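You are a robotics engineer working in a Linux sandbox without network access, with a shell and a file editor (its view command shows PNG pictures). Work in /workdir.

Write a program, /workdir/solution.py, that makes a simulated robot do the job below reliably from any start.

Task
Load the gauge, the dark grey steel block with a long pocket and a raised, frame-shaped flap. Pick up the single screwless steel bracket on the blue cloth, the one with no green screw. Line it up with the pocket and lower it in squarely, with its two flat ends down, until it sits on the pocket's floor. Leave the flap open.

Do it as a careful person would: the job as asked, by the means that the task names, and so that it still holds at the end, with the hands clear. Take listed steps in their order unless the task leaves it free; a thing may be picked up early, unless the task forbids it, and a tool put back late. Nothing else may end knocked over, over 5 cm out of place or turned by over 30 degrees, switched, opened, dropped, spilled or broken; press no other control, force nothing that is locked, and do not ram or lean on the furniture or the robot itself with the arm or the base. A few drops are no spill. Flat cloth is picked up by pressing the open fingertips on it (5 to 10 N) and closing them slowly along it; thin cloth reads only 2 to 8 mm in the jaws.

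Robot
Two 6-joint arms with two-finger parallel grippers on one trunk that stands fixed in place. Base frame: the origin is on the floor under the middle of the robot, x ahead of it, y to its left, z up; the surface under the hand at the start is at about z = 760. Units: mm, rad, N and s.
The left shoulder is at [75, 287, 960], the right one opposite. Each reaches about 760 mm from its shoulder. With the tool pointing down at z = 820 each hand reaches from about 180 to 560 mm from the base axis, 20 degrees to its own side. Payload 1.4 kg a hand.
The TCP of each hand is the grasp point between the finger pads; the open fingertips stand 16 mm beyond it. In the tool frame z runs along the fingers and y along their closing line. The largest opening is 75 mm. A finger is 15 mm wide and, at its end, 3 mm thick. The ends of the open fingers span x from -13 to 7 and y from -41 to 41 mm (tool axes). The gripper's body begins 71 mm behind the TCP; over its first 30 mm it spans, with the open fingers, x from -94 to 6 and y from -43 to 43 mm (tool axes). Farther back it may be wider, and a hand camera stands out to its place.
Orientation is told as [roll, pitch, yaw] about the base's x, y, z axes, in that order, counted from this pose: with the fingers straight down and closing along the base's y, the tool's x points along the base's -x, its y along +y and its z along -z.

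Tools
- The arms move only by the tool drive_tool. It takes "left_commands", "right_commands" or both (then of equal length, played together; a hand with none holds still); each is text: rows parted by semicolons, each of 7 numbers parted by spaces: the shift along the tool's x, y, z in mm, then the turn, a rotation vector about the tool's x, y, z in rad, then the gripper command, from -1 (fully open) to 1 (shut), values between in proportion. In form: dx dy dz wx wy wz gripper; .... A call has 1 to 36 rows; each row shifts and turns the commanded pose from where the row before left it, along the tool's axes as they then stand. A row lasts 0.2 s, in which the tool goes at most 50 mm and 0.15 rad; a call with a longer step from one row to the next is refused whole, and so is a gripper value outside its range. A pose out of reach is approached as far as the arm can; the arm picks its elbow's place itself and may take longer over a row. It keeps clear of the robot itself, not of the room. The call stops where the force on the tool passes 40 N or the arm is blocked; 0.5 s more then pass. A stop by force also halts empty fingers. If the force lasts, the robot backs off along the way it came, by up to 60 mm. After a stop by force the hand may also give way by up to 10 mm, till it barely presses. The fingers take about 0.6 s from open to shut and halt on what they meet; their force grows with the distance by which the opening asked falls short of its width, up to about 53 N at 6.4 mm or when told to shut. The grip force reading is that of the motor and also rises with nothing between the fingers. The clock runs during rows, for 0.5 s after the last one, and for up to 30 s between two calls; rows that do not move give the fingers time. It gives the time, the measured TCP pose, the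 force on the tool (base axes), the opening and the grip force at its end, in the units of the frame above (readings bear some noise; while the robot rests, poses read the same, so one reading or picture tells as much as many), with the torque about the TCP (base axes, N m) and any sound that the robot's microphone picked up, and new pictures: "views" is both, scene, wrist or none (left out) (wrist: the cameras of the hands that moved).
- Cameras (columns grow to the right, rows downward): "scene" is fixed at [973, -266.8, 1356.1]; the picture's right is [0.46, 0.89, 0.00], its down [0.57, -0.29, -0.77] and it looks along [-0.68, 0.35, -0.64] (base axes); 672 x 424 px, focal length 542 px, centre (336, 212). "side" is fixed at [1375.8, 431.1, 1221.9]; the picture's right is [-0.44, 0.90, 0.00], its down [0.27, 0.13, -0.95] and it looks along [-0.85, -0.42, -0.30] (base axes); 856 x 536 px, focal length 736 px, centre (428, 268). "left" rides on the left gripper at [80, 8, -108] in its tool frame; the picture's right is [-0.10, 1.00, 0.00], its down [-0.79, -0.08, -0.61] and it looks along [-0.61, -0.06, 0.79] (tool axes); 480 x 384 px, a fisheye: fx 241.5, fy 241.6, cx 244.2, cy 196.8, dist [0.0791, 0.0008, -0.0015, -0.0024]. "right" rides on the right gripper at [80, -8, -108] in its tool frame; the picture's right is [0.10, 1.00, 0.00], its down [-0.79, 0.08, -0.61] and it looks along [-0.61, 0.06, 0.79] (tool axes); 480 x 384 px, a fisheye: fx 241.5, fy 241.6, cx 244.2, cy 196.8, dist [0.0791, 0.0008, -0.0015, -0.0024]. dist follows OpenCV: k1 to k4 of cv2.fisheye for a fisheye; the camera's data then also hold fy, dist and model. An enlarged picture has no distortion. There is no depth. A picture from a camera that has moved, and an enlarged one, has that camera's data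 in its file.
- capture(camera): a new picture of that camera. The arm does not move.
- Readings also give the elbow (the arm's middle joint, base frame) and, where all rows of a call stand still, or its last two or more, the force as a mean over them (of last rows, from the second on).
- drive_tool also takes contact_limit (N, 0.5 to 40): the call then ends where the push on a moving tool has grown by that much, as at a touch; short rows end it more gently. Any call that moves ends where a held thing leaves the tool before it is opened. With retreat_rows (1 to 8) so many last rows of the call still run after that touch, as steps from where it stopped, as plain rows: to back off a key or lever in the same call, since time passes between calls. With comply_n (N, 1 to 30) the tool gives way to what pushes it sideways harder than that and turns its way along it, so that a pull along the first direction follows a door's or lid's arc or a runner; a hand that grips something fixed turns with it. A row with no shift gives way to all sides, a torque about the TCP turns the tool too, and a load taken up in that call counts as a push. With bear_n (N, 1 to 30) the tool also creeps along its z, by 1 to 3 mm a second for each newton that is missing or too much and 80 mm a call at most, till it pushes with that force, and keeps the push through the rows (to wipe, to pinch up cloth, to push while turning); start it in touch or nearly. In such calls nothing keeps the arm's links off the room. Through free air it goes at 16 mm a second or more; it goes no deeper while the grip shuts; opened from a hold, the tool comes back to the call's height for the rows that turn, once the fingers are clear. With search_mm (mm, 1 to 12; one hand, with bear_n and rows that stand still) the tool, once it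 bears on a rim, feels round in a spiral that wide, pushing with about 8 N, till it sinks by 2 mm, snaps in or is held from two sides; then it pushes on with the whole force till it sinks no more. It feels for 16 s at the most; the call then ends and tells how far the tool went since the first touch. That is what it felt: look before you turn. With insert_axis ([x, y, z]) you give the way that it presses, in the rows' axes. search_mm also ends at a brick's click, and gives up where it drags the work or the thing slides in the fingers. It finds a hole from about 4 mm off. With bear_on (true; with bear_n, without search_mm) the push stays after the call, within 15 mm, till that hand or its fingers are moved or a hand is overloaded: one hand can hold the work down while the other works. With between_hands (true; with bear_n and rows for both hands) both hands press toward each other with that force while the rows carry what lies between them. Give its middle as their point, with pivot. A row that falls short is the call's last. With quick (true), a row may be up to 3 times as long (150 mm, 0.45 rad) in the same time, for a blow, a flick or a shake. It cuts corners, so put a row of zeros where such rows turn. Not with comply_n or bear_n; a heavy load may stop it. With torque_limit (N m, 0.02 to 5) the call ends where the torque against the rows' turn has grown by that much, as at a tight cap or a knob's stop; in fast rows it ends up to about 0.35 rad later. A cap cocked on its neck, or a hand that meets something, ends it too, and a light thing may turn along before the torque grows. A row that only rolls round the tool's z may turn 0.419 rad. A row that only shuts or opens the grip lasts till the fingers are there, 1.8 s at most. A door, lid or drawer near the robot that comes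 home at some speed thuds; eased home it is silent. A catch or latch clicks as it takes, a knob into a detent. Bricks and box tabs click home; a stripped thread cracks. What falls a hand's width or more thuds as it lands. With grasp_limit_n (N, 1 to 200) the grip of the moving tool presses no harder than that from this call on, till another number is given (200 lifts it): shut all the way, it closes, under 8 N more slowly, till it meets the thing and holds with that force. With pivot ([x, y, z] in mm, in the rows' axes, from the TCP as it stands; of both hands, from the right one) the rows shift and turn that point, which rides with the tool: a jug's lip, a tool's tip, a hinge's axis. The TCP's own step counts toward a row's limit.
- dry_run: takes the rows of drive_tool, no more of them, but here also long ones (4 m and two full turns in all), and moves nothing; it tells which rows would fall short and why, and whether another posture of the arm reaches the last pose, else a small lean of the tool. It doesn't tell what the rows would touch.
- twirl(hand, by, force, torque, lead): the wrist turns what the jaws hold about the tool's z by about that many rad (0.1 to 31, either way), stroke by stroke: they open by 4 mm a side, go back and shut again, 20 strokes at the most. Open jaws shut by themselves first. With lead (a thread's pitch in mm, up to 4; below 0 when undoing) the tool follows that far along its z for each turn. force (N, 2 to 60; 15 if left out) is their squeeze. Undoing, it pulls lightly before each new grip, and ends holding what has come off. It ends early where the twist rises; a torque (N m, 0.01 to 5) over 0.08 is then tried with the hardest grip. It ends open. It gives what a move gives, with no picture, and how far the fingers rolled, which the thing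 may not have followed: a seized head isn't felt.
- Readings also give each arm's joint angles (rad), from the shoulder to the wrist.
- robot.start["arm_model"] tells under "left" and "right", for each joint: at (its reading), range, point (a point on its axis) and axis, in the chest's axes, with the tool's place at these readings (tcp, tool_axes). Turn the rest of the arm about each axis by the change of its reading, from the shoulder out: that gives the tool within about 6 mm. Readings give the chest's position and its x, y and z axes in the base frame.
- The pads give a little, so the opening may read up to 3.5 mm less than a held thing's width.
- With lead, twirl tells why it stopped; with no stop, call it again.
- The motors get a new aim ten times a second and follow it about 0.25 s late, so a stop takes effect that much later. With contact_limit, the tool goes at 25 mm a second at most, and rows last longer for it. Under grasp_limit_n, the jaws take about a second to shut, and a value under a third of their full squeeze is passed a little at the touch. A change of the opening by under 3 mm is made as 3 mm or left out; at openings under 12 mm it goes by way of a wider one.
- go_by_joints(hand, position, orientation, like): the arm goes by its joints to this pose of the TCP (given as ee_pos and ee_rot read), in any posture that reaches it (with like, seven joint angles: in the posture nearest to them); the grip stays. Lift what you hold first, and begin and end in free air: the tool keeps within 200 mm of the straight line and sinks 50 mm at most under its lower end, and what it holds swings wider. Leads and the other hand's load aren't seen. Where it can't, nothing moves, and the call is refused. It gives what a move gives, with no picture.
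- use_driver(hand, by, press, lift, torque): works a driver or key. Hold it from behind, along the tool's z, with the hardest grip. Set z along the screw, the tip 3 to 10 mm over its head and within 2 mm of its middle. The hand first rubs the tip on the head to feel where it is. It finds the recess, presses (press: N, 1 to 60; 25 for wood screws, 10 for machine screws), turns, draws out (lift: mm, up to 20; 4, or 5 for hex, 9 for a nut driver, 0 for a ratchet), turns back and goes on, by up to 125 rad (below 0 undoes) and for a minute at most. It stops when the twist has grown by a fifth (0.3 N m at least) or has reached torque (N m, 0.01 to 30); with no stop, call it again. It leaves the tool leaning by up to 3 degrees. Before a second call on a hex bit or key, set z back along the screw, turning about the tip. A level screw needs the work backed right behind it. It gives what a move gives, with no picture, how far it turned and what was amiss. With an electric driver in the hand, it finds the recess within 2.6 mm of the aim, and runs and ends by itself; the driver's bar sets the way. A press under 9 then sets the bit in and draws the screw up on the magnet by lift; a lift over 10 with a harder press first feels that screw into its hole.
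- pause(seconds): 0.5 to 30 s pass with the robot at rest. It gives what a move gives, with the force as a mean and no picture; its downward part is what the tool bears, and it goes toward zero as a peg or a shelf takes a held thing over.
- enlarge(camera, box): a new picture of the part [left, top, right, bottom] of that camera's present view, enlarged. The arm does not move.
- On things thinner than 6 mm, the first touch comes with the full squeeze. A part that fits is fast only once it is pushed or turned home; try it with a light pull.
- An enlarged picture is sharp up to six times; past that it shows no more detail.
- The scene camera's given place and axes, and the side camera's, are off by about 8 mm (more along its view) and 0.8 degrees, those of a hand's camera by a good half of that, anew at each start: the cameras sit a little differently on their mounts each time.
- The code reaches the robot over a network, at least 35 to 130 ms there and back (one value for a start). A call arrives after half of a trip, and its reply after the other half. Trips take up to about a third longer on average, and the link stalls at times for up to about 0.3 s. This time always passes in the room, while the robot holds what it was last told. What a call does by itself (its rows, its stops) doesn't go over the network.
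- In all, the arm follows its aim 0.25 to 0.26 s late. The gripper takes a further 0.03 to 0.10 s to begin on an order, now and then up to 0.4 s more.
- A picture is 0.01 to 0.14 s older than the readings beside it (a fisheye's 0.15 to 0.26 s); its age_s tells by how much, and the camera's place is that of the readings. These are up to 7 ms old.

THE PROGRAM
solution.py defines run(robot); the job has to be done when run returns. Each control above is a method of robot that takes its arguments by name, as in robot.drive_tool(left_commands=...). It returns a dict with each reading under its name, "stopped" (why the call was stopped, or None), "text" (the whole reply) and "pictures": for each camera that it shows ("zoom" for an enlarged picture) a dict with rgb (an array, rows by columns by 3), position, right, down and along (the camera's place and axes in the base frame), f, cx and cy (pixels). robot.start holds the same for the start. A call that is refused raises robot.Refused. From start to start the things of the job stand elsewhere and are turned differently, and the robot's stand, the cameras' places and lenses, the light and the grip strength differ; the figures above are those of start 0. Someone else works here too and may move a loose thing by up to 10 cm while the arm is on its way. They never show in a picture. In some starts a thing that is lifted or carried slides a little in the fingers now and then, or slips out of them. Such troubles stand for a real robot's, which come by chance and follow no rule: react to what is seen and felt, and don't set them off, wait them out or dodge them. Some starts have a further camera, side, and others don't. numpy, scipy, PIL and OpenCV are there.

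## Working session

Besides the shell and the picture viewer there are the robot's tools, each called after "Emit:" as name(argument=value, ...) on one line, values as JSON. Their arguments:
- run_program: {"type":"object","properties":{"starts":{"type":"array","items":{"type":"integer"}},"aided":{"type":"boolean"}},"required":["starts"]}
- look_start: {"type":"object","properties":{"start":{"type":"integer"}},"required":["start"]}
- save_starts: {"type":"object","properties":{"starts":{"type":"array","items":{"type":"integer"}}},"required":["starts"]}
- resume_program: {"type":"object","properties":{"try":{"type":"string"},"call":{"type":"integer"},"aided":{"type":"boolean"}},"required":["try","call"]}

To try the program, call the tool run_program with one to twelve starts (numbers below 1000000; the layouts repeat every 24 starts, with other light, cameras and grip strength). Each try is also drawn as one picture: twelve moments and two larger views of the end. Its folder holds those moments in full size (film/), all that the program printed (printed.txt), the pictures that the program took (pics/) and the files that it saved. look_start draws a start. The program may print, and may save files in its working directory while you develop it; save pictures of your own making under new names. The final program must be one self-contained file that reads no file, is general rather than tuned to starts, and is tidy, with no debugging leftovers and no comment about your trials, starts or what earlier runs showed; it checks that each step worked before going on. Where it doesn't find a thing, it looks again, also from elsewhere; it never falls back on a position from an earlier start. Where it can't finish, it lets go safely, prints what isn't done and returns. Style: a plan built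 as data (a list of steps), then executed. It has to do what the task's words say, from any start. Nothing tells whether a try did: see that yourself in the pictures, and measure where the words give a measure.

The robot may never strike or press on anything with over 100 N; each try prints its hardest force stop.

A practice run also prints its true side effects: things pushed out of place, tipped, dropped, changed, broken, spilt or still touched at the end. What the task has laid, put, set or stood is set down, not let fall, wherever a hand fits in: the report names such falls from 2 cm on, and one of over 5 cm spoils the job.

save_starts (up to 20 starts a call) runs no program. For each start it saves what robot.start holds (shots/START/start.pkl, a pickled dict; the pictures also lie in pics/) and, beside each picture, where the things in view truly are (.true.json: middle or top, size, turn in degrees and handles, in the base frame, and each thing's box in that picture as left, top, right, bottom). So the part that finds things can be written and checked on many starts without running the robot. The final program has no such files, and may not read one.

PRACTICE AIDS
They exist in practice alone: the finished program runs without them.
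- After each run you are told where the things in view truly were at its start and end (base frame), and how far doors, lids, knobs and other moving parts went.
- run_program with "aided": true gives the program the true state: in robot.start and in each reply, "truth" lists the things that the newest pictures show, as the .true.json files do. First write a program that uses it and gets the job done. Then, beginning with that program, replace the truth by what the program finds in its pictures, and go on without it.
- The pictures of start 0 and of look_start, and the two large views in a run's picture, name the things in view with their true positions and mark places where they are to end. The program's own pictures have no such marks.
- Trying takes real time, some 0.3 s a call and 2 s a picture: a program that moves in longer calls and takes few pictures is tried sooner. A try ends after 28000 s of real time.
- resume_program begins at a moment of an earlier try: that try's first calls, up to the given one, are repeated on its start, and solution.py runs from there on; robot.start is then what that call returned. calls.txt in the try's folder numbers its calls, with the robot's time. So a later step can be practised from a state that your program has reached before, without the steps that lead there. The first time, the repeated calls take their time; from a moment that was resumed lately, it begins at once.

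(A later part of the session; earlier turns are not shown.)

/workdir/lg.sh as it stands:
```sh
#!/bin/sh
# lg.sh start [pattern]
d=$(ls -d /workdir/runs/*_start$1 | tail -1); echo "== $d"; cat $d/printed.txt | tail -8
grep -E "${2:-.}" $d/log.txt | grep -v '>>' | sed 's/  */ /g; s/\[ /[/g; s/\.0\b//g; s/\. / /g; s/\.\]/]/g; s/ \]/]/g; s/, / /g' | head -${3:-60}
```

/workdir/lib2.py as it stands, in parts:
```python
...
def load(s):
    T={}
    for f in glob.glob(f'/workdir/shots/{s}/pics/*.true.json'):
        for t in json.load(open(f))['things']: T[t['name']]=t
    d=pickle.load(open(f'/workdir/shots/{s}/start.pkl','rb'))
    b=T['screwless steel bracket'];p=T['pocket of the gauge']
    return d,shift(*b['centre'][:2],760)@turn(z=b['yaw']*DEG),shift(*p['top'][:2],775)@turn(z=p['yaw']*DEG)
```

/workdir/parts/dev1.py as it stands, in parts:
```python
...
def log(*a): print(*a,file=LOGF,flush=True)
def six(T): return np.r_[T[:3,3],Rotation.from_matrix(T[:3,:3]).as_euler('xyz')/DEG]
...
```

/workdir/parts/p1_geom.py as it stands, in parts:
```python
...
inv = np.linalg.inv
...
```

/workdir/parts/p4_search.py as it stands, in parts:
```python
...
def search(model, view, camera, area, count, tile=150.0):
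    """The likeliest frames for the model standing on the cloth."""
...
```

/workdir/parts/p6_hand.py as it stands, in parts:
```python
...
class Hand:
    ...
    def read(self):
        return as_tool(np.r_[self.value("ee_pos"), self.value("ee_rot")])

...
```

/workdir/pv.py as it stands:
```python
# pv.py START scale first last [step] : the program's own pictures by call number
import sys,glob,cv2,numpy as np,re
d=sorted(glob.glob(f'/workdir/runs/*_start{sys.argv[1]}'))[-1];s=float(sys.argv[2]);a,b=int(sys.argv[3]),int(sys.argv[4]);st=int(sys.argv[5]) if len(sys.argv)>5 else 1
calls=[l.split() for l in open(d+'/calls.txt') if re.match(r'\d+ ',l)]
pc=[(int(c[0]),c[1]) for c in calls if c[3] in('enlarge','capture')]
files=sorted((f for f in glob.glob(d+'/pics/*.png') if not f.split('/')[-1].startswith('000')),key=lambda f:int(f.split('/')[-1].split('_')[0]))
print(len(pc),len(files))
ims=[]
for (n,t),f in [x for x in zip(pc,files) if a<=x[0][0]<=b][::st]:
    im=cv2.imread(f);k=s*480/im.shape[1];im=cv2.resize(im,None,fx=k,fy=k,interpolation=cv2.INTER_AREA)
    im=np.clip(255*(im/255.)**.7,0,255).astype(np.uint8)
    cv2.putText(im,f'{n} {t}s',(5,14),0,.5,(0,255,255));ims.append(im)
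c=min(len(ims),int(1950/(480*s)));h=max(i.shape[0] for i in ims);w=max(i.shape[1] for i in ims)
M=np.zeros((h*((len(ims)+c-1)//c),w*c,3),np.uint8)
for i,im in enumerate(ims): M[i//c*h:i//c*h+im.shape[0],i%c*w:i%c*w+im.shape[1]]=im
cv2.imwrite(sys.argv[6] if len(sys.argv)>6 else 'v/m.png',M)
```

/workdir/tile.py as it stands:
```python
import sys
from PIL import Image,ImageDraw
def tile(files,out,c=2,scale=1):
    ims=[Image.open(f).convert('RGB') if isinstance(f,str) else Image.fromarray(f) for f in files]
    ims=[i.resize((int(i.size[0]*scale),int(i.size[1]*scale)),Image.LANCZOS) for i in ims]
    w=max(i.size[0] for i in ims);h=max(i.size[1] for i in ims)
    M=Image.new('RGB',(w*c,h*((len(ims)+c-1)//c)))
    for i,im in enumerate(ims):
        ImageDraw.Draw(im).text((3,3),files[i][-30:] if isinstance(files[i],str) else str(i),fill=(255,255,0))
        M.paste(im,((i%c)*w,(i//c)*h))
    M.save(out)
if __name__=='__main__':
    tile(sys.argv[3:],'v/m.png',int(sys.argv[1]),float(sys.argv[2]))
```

```bash
cd /workdir; ./lg.sh 152 ' L |jaws|play|WAY|plan' 50; ./lg.sh 147 ' L |jaws|play|WAY' 70
```

```text
== /workdir/runs/028_start152
Could not lower it to the pocket's floor: the bracket can't be made out over the gauge.
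Could not make a plan: the bracket is out of reach.
Not done: the bracket does not sit in the gauge's pocket.
 plan look at the gauge ['right' '[-17 -1 28 174 20 178]']
 plan pick up the bracket ['right' 'grip w12 [-17 -1 28 6 -20 -2] cost 0.41']
 plan G [446.11 -100.21 775 0 0 55.31] B [351.98 74.38 760 0 0 89.03]
5 << make_plan cpu 1 ([325 100 770] 90 0 [760 780])
22 jaws B0.95/387 [0.4 -0.1 -0.6 0.1 -0 -0.1] 32.5
25 jaws B0.98/194 [1.3 0 -0.3 -0.1 -0.5 -0.2] 10.1
33 play [-23 10]
34 jaws B0.99/197 [-0.3 0.2 0.2 0.7 0.1 0.1] 10.1
37 L - G0.90/365 B0.98/196 [7 -8.2 -7.5 2.8 8.9 3.5] F [3 -3 -1] lag [5 -17 9 -4 5 3] [778 809]
39 L 0 G0.87/359 B0.99/197 [4.9 0.6 0.7 3.9 9.4 3.4] F [3 -3 -1] lag [2 -18 14 -12 -1 1] [779 809]
41 L 0 G0.94/377 B0.99/198 [4.9 1.7 1.8 2.9 8.1 3.4] F [3 -3 -0] lag [1 -20 15 -14 -7 1] [778 808]
43 L 0 G0.91/364 B0.99/198 [3.4 2.5 2.4 1.1 5.5 3.5] F [-1 1 2] lag [1 4 13 -14 -6 1] [777 805]
45 L 0 G0.89/343 B0.95/190 [2.8 2.1 2 -2.6 1.7 3.5] F [1 -1 1] lag [1 5 15 -13 -6 3] [773 801]
47 L 1 G0.92/354 B0.97/192 [1.3 1.6 2.3 -3.4 0.8 4] F [-4 2 1] lag [4 13 1 -4 -1 1] [772 801]
49 L 1 G0.94/367 B0.97/191 [1.1 1.6 2.3 -3.4 1.9 3.9] F [-5 2 2] lag [7 11 5 -16 1 -1] [772 802]
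51 L 1 G0.91/362 B0.93/184 [1.3 1.5 2.2 -3.6 2.1 3.8] F [-3 -0 4] lag [9 12 7 -26 0 -3] [772 802]
53 L 2 G0.89/359 B0.94/173 [1.3 1.3 3.7 -3 -4.6 5.4] F [1 -2 4] lag [3 2 27 -54 -18 -9] [771 797]
55 L 3 G0.90/354 B0.94/175 [0.8 1.6 2.5 -3.1 -4.8 5.3] F [-4 -0 3] lag [9 12 12 -36 9 -13] [771 796]
57 L 3 G0.92/370 B0.99/181 [0.9 1.7 1.6 -4.8 -4.6 5.1] F [-4 0 4] lag [8 13 14 -37 13 -14] [771 796]
59 L 3 G0.93/380 B0.95/174 [0.8 0.8 1.4 -5.4 -5 5.1] F [2 -3 4] lag [4 13 18 -41 8 -17] [770 796]
61 L 3 G0.94/388 B0.95/174 [0.6 0.8 0.9 -5 -5.1 4.7] F [-1 0 4] lag [4 13 20 -41 14 -18] [771 796]
63 L 4 G0.93/388 B0.93/168 [0.6 0.5 0.7 -4.3 -5.6 4.2] F [1 -1 6] lag [3 18 20 -42 12 -16] [770 797]
65 L 4 G0.93/412 B0.91/166 [0.7 0.2 0.5 -4.1 -5.6 3.9] F [1 -2 7] lag [4 20 22 -46 15 -18] [770 797]
67 L 4 G0.94/416 B0.87/157 [0.7 -0.1 0.2 -3.8 -5.5 3.3] F [-1 1 7] lag [2 26 17 -42 8 -20] [770 797]
69 L 4 G0.94/420 B0.89/160 [0.7 0.1 0.3 -3.5 -5.6 3.3] F [-1 1 6] lag [2 29 14 -38 11 -20] [770 797]
71 L 4 G0.93/420 B0.95/166 [0.6 0.8 0.1 -3.9 -5.5 3.4] F [-5 2 7] lag [2 31 11 -36 10 -19] [770 797]
73 L 4 G0.96/433 B0.94/161 [0.7 0.9 0.2 -3.8 -5.4 3.5] F [-5 2 5] lag [1 29 16 -42 8 -18] [770 797]
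75 L 5 G0.95/434 B0.97/168 [0.7 0.7 0.2 -3.8 -5.4 3.4] F [-4 1 7] lag [2 29 20 -46 13 -12] [770 797]
77 L 5 G0.95/429 B0.95/168 [0.6 0.4 0.3 -3.9 -5.4 3.2] F [-1 -0 8] lag [2 32 18 -44 5 -12] [770 797]
79 L 5 G0.93/422 B0.94/168 [0.4 0.8 0.3 -6.4 -5.7 5.7] F [-1 0 8] lag [7 32 21 -43 12 -8] [770 796]
90 !! make_plan Setback('the bracket is out of reach') ([425 -80 780] 55 120 [761 799])
== /workdir/runs/028_start147
Could not lower it to the pocket's floor: the bracket can't be made out over the gauge.
Could not pick up the bracket: the bracket is not where it was.
Not done: the bracket does not sit in the gauge's pocket.
26 jaws B0.99/398 [0.9 0.2 -0.3 0.1 -0.1 -0.1] 75
30 jaws B0.97/366 [-0.1 0.9 1.1 0.2 -0.1 -0.3] 66.6
57 jaws B0.94/381 [0.1 -0.3 -0.1 -0 -0 0.1] 31.5
60 jaws B0.94/275 [-1.8 0.3 2.2 0.2 0.2 -0.1] 10.3
68 play [-11 21]
69 jaws B1.00/286 [0.2 -0.1 0.1 -0.4 -0.3 0.1] 10.3
72 L - G0.96/487 B0.92/259 [10.4 -8.2 -8.2 1.9 9.8 3.4] F [5 -3 -2] lag [2 -12 -5 -0 0 9] [777 810]
74 L 0 G0.98/498 B0.96/277 [6.4 -2.3 -2 0.8 7 3.7] F [5 -3 -2] lag [4 -20 4 -7 -7 9] [776 807]
76 L 0 G0.96/411 B0.94/270 [4.9 1.7 1.9 0.9 6.2 3.8] F [5 -3 -2] lag [4 -22 5 -7 -6 7] [777 806]
78 L 0 G0.96/404 B0.93/268 [3.4 2.9 2.9 -1.9 2.3 3.6] F [3 -3 -1] lag [5 -15 0 -1 -2 6] [774 802]
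80 L 0 G0.98/405 B0.97/280 [3.8 3.5 3.6 -3 1.1 3.6] F [2 -2 2] lag [2 11 -5 3 -2 4] [773 801]
82 L 1 G0.96/394 B0.97/279 [2.1 3.5 3.5 -3.1 2.1 3.8] F [-6 2 2] lag [2 23 -19 3 -1 5] [773 802]
84 L 1 G0.97/378 B0.93/270 [0.6 3 2.9 -3.2 2.1 3.8] F [-6 3 2] lag [3 27 -19 -3 4 7] [772 802]
86 L 1 G0.97/384 B0.97/279 [0.5 3 2.9 -3.3 2.5 3.9] F [-6 1 3] lag [5 22 -7 -20 9 9] [772 802]
88 L 2 G0.95/388 B0.96/273 [0.7 2.9 3.8 -3.5 -1.5 3.8] F [2 -2 5] lag [4 22 -3 -28 7 1] [772 798]
90 L 2 G0.96/405 B0.98/272 [0.8 3.2 4.3 -4.4 -3.3 4.6] F [2 -3 6] lag [2 22 2 -35 5 -5] [772 797]
92 L 3 G0.96/416 B0.98/270 [0.6 3.2 4 -4.4 -3.9 4.9] F [-2 0 5] lag [5 24 -1 -29 24 -13] [772 797]
94 L 3 G0.97/419 B0.94/256 [0.4 2.7 2.9 -4 -4.1 4.2] F [2 -1 6] lag [3 25 1 -31 30 -16] [772 797]
96 L 3 G0.95/413 B0.98/268 [0.4 3.1 2.6 -4.3 -4 4.7] F [2 -2 6] lag [3 30 -6 -23 37 -16] [771 797]
98 L 3 G0.99/428 B0.99/271 [0.5 3 2.5 -4.6 -4.2 4.8] F [0 -1 5] lag [2 28 -2 -30 39 -15] [771 797]
100 L 3 G0.96/420 B0.97/264 [0.5 2.9 2 -4.8 -4.5 4.9] F [1 -0 7] lag [3 24 7 -40 43 -12] [771 797]
102 L 3 G0.98/426 B0.97/259 [0.4 2.6 1.9 -4.9 -4.7 4.9] F [3 -1 7] lag [-0 26 7 -36 41 -11] [771 797]
104 L 3 G0.98/433 B0.97/257 [0.4 2 1.7 -4.9 -4.7 4.8] F [-0 -1 6] lag [-1 27 8 -34 41 -13] [771 796]
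106 L 4 G0.98/429 B0.91/228 [0.6 0.7 1.4 -5.8 -5.4 5.3] F [-3 1 7] lag [-1 30 8 -34 31 -14] [770 796]
108 L 5 G0.98/433 B0.90/229 [0.6 0.4 1.4 -5.7 -5.5 5.1] F [0 -0 7] lag [3 31 15 -39 32 -15] [770 796]
110 L 5 G0.98/434 B0.87/222 [0.5 0.3 1.3 -5.6 -5.6 5] F [1 -1 7] lag [2 33 16 -38 30 -20] [770 796]
112 L 5 G0.99/431 B0.94/232 [0.3 2.1 1.1 -5.9 -6 6.1] F [2 -1 9] lag [1 34 19 -40 18 -23] [770 796]
114 L 5 G0.99/431 B0.92/227 [0.4 1.7 0.9 -5.8 -5.9 5.9] F [2 -2 9] lag [2 35 20 -43 21 -14] [770 796]
116 L 5 G0.97/464 B0.98/242 [0.3 1.4 0.7 -6 -6 5.8] F [-0 0 10] lag [1 37 17 -38 14 -10] [770 796]
118 L 5 G0.99/467 B0.99/245 [0.3 1.2 0.6 -5.8 -6 5.9] F [1 1 9] lag [0 37 16 -37 10 -8] [770 796]
120 L 5 G0.99/467 B0.95/236 [0.3 0.3 0.3 -5.8 -6 6.3] F [1 -2 11] lag [8 40 16 -36 31 -5] [770 797]
```

```bash
cd /workdir && cat lib2.py; cat > t23.py <<'E'
from lib2 import *
import re
for d in sorted(glob.glob('runs/0*')):
    b=int(d[5:8])
    if b<int(sys.argv[1]) or b in(20,) or not os.path.exists(d+'/fits.pkl'): continue
    s=int(d.split('start')[1]);F,P=pickle.load(open(d+'/fits.pkl','rb'));ns=[];Fz=[]
    gf=re.findall(r'_grip_force: (\S+)',open(d+'/replies.txt').read());gf=max(map(float,gf))
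    for l in open(d+'/log.txt'):
        m=re.match(r'(\d+) +L (\S).*F \[(.*?)\]',l)
        if m: ns.append((int(m[1]),m[2]));Fz.append(float(m[3].split()[2]))
        m=re.search(r'WAY (\w+) (\w) w(\d+) (\S+) (\S+) ease (\S+) (\S*)|!! feel_way',l)
        if m and ns:
            B0=F[ns[0][0]]['B'][2];D={k:six(inv(B0)@F[n]['B'][2]) for n,k in ns}
            if m[3]!='67': print(b,s,'L%d'%(s%24),'gf%.0f'%gf,*(m.groups()[:5] if m[1] else ['FLIP']),'roll',' '.join('%.0f'%abs(D[k][3]) for k in '2345' if k in D),'pitch %.0f'%D[ns[-1][1]][4],'Fz %.0f'%max(Fz),''.join(k for n,k in ns).lstrip('-01'))
            ns=[];Fz=[]
E
sed -i '1a import os' t23.py; python3 t23.py 18
```

```text
import pickle,sys,json,glob,time
for f in sorted(x[15:-3] for x in glob.glob('/workdir/parts/p[0-9]*.py')): exec(open(f'/workdir/parts/{f}.py').read())
from tile import tile
np.set_printoptions(suppress=True,precision=3,linewidth=200)
def draw(view,items,s=1):
    im=cv2.resize(view.rgb.astype(np.uint8),None,fx=s,fy=s,interpolation=cv2.INTER_CUBIC)
    for k,(m,F,bl) in enumerate(items):
        P=edge_points(m,F)[0][visible_edges(m,F,bl)]
        for u in (view.project(P)+.5)*s-.5: cv2.circle(im,tuple(int(round(x*16)) for x in np.clip(u,-999,9999)),12,[(255,0,0),(0,255,0),(255,255,0)][k],-1,cv2.LINE_AA,4)
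    return im
def load(s):
    T={}
    for f in glob.glob(f'/workdir/shots/{s}/pics/*.true.json'):
        for t in json.load(open(f))['things']: T[t['name']]=t
    d=pickle.load(open(f'/workdir/shots/{s}/start.pkl','rb'))
    b=T['screwless steel bracket'];p=T['pocket of the gauge']
    return d,shift(*b['centre'][:2],760)@turn(z=b['yaw']*DEG),shift(*p['top'][:2],775)@turn(z=p['yaw']*DEG)Traceback (most recent call last):
  File "/workdir/t23.py", line 14, in <module>
    B0=F[ns[0][0]]['B'][2];D={k:six(inv(B0)@F[n]['B'][2]) for n,k in ns}
                                ^^^
NameError: name 'six' is not defined
```

```bash
cd /workdir && echo "def six(T): return np.r_[T[:3,3],Rotation.from_matrix(T[:3,:3]).as_euler('xyz')/DEG]" >> lib2.py && python3 t23.py 18
```

```text
18 48 L0 gf54 True r 12 -1 -1 roll 0 1 1 1 pitch -0 Fz 3 2233345555
18 52 L4 gf60 False l 12 1 1 roll 0 pitch 0 Fz 1 22
18 52 L4 gf60 True l 12 1 1 roll 0 1 1 1 pitch 0 Fz 2 223345555
18 53 L5 gf59 True l 12 1 -1 roll 0 0 0 0 pitch -0 Fz 3 223345555
18 54 L6 gf55 True r 12 1 -1 roll 1 1 1 1 pitch -1 Fz 4 223345555
18 61 L13 gf57 True r 12 -1 -1 roll 0 1 1 1 pitch -0 Fz 3 223345555
18 88 L16 gf58 True r 12 1 1 roll 0 0 0 1 pitch -0 Fz 10 2334555
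18 95 L23 gf53 True r 12 -1 -1 roll 0 0 0 1 pitch -0 Fz 2 223345555
19 50 L2 gf57 True r 12 -1 -1 roll 0 0 0 0 pitch -0 Fz 3 22233345555
19 51 L3 gf56 True r 12 1 -1 roll 0 1 1 1 pitch -0 Fz 3 2233345555
19 55 L7 gf54 True l 12 1 -1 roll 0 0 0 0 pitch -0 Fz 4 223345555
19 57 L9 gf58 True r 12 -1 -1 roll 0 0 0 0 pitch 0 Fz 3 22334555
19 58 L10 gf56 True r 12 -1 -1 roll 0 0 0 0 pitch -0 Fz 4 2233445555
19 65 L17 gf54 True r 12 1 -1 roll 0 0 1 1 pitch -1 Fz 4 22233345555
19 66 L18 gf56 True r 12 1 1 roll 1 1 1 1 pitch -1 Fz 3 22334555
19 67 L19 gf55 True l 12 1 1 roll 0 0 0 0 pitch -0 Fz 3 23345555
21 72 L0 gf54 True r 12 -1 -1 roll 0 0 0 0 pitch -0 Fz 4 2233445555
21 74 L2 gf56 True r 12 -1 -1 roll 0 0 0 0 pitch -0 Fz 3 22333345555
21 75 L3 gf56 True r 12 1 -1 roll 0 1 1 1 pitch -1 Fz 2 223345555
21 76 L4 gf61 True l 12 1 1 roll 0 0 0 0 pitch 0 Fz 1 22334555
21 77 L5 gf59 True l 12 1 -1 roll 0 0 0 0 pitch 1 Fz 3 2233455555
21 79 L7 gf55 True r 12 -1 1 roll 0 0 0 0 pitch 0 Fz 5 22334555
21 80 L8 gf55 True r 12 1 -1 roll 0 1 3 3 pitch -2 Fz 4 22333445555
21 81 L9 gf59 True r 12 -1 -1 roll 0 0 0 0 pitch 0 Fz 4 2233455555
21 82 L10 gf56 True r 12 -1 -1 roll 0 0 0 0 pitch -1 Fz 4 223345555
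22 102 L6 gf55 True r 12 1 1 roll 0 0 0 1 pitch -0 Fz 4 23345555
22 78 L6 gf55 True r 12 1 -1 roll 0 1 1 1 pitch -0 Fz 2 2334555
22 83 L11 gf54 True r 12 -1 -1 roll 0 1 1 1 pitch -0 Fz 5 2233344555555
22 85 L13 gf57 True r 12 -1 -1 roll 0 1 1 1 pitch -0 Fz 3 2233345555
22 89 L17 gf54 True r 12 1 -1 roll 0 1 7 9 pitch -2 Fz 14 2233334444555555
22 90 L18 gf56 True l 12 1 1 roll 0 0 0 0 pitch -0 Fz 2 23345555
22 91 L19 gf54 True l 12 1 -1 roll 0 0 0 0 pitch -0 Fz 4 22334555555
23 100 L4 gf60 False l 12 1 1 roll 0 pitch 0 Fz 2 2
23 100 L4 gf60 True l 12 1 1 roll 1 1 1 0 pitch 0 Fz 2 223344555
23 101 L5 gf59 True l 12 1 -1 roll 0 0 0 0 pitch 0 Fz 4 223345555
23 103 L7 gf54 True r 12 -1 1 roll 0 0 0 0 pitch 0 Fz 3 22334555
23 104 L8 gf55 True r 12 1 -1 roll 0 0 0 0 pitch -0 Fz 2 223345555
23 105 L9 gf59 True r 12 -1 -1 roll 1 1 1 1 pitch -1 Fz 4 223334555
23 96 L0 gf54 True r 12 -1 -1 roll 0 0 0 0 pitch -1 Fz 3 223345555
23 98 L2 gf57 True r 12 -1 -1 roll 0 0 0 0 pitch -0 Fz 1 23345555
23 99 L3 gf56 True r 12 1 -1 roll 4 4 4 4 pitch 1 Fz 3 23345555
24 1012 L4 gf61 False l 12 1 1 roll 0 1 pitch -0 Fz 2 2223333
24 1012 L4 gf61 False l 12 1 1 roll 0 0 pitch 0 Fz 2 22233
24 1012 L4 gf61 False l 12 1 1 roll 0 pitch 0 Fz 5 222222222
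24 1012 L4 gf61 False l 12 1 1 roll 0 0 0 0 pitch 0 Fz 2 223344555
24 1012 L4 gf61 True l 12 1 1 roll 0 0 0 0 pitch -0 Fz 1 223344555
24 1036 L4 gf60 True l 12 -1 -1 roll 0 0 0 0 pitch 0 Fz 3 223345555
24 1060 L4 gf61 True l 12 -1 -1 roll 0 0 1 1 pitch 0 Fz 3 2233445555
25 1012 L4 gf61 True l 12 1 -1 roll 1 1 1 1 pitch 0 Fz 4 22333345555
25 1012 L4 gf61 True l 12 1 -1 roll 0 0 0 0 pitch -0 Fz 5 223345555
25 1012 L4 gf61 True l 12 1 -1 roll 0 0 1 1 pitch -0 Fz 3 2233455555
25 1012 L4 gf61 True l 12 1 -1 roll 0 0 0 0 pitch -0 Fz 4 233344555
25 1012 L4 gf61 True l 12 1 1 roll 0 0 0 0 pitch -0 Fz 4 223345555
25 1012 L4 gf61 True l 12 1 1 roll 0 1 1 1 pitch -0 Fz 4 223345555
25 103 L7 gf55 True r 12 1 -1 roll 0 1 1 1 pitch -0 Fz 5 223334555
25 103 L7 gf55 True r 12 1 -1 roll 0 0 0 0 pitch -0 Fz 5 223334555
25 103 L7 gf55 False r 12 1 -1 roll 0 0 3 12 pitch 1 Fz 12 22333444555555555
25 52 L4 gf61 True l 12 1 -1 roll 0 0 0 0 pitch 0 Fz 3 2233345555
25 52 L4 gf61 True l 12 1 -1 roll 1 1 1 1 pitch 1 Fz 3 22333345555
25 52 L4 gf61 True l 12 1 -1 roll 0 0 0 0 pitch 0 Fz 3 223345555
25 52 L4 gf61 True l 12 1 -1 roll 1 1 1 1 pitch 0 Fz 4 2223345555
25 52 L4 gf61 True l 12 -1 -1 roll 1 3 3 3 pitch 0 Fz 6 2233333345555
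26 1200 L0 gf54 True r 12 -1 -1 roll 3 4 4 4 pitch -1 Fz 3 233345555
26 1203 L3 gf56 True r 12 1 -1 roll 3 8 9 8 pitch -3 Fz 8 2333344555
26 1204 L4 gf61 True l 12 1 1 roll 0 0 0 0 pitch 0 Fz 3 22334555
26 1207 L7 gf55 True r 12 -1 1 roll 3 8 8 9 pitch 2 Fz 11 2233455555
26 1215 L15 gf55 True r 12 -1 1 roll 0 0 0 1 pitch -1 Fz 5 2334555
26 1219 L19 gf54 True l 12 1 1 roll 2 3 3 4 pitch -1 Fz 6 23345555
28 146 L2 gf57 True r 12 -1 -1 roll 1 3 5 5 pitch -4 Fz 7 2333444555
28 147 L3 gf56 FLIP roll 2 9 12 27 pitch -1 Fz 11 22333333345555555
28 150 L6 gf54 True r 12 1 1 roll 0 0 0 0 pitch 1 Fz 6 2334555
28 152 L8 gf56 FLIP roll 4 8 15 25 pitch -9 Fz 8 23333444444555
28 155 L11 gf54 True r 12 -1 -1 roll 1 2 2 2 pitch 1 Fz 4 2333345555
```

```bash
cd /workdir && ./lg.sh 89 ' L [2-5]|play|WAY' 30; cat runs/027_start155/pics/086_zoom.json 2>/dev/null | head -c 600; ls runs/027_start155/pics | sed -n 70,80p | tr '\n' ' '; python3 pv.py 150 1.0 64 82
```

```text
== /workdir/runs/022_start89
32 play [-8 12]
52 L 2 G0.91/445 B0.96/300 [0.7 2.7 2.8 -3.6 0.4 3.6] F [1 -1 2] lag [-1 0 7 -46 -17 -11] [772 800]
54 L 2 G0.91/460 B0.99/297 [0.6 2.7 2.9 -3.5 -2.4 3.6] F [1 -0 2] lag [-2 -1 2 -37 -19 -9] [772 797]
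56 L 3 G0.89/443 B0.97/287 [0.6 1.9 1.9 -3.9 -4 4.1] F [-2 2 3] lag [0 9 1 -38 -7 -10] [772 796]
58 L 3 G0.87/439 B0.98/288 [0.6 1.5 1.9 -3.8 -4 4] F [-0 -1 3] lag [-1 11 2 -39 4 -16] [772 796]
60 L 3 G0.90/448 B0.97/284 [0.6 1.2 1.7 -3.8 -4.1 4] F [-2 1 4] lag [0 12 4 -41 14 -17] [772 796]
62 L 3 G0.89/442 B0.97/283 [0.6 1.1 1.5 -3.8 -4.2 3.9] F [-3 1 5] lag [1 14 6 -42 20 -18] [772 796]
64 L 4 G0.89/441 B0.98/283 [0.6 1.2 1.2 -3.6 -3.7 3.7] F [-0 -2 5] lag [4 10 8 -46 24 -17] [772 796]
66 L 4 G0.89/435 B1.00/290 [0.6 1.1 1 -3.2 -3.2 3.4] F [-2 -1 5] lag [5 10 9 -51 23 -17] [772 796]
68 L 4 G0.87/419 B0.99/283 [0.6 0.9 1.1 -3.7 -3.6 3.7] F [-3 0 9] lag [8 23 9 -49 27 -20] [772 796]
70 L 4 G0.88/410 B0.93/270 [0.8 0.1 1.2 -4.7 -4.3 4.3] F [-4 -1 10] lag [12 25 17 -57 30 -13] [771 796]
72 L 5 G0.90/412 B0.97/276 [0.7 0.5 1.1 -4.2 -4 4.1] F [-3 -2 10] lag [14 20 18 -59 27 -18] [771 796]
74 L 5 G0.89/409 B1.00/285 [0.5 0.8 0.9 -3.4 -3.4 3.4] F [-5 -1 9] lag [12 21 14 -56 20 -19] [772 796]
76 L 5 G0.89/405 B0.98/276 [0.6 0.2 0.9 -3.5 -3.3 3.3] F [-5 -2 14] lag [18 32 18 -63 30 -15] [772 796]
78 L 5 G0.88/385 B0.97/247 [0.4 0.1 0.1 -6 -5.9 1.5] F [-5 1 13] lag [15 31 17 -54 23 -13] [770 792]
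80 L 5 G0.88/381 B0.95/240 [0.4 0.1 0.1 -6 -6.1 0.7] F [-3 -4 11] lag [12 20 16 -51 18 -13] [770 791]
82 L 5 G0.88/380 B0.96/246 [0.3 0.1 0.1 -5.9 -6.1 0.7] F [-3 -3 9] lag [13 14 19 -58 20 -10] [771 792]
82 WAY True r w12 1 -1 ease 0.56 -00001112233334444555555
115_zoom.png 117_zoom.json 117_zoom.png 120_zoom.json 120_zoom.png 122_zoom.json 122_zoom.png 125_zoom.json 125_zoom.png 127_zoom.json 127_zoom.png 41 41
```

View /workdir/v/m.png

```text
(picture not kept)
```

```bash
cd /workdir && sed -i "s|glob.glob(f'/workdir/runs/\*_start{sys.argv\[1\]}')|glob.glob('/workdir/runs/*%s_start%s'%tuple((['']+sys.argv[1].split(':'))[-2:]))|" pv.py && python3 pv.py 27:150 1.0 64 81; cat runs/027_start155/pics/115_zoom.json | tr -d ' \n'
```

```text
755 755
{"position":[510.9,-278.6,891.1],"right":[-0.9845,-0.0876,-0.152],"down":[-0.1698,0.6941,0.6996],"along":[0.0442,0.7145,-0.6982],"f":412.4,"cx":158.7,"cy":396.3,"age_s":0.22}
```

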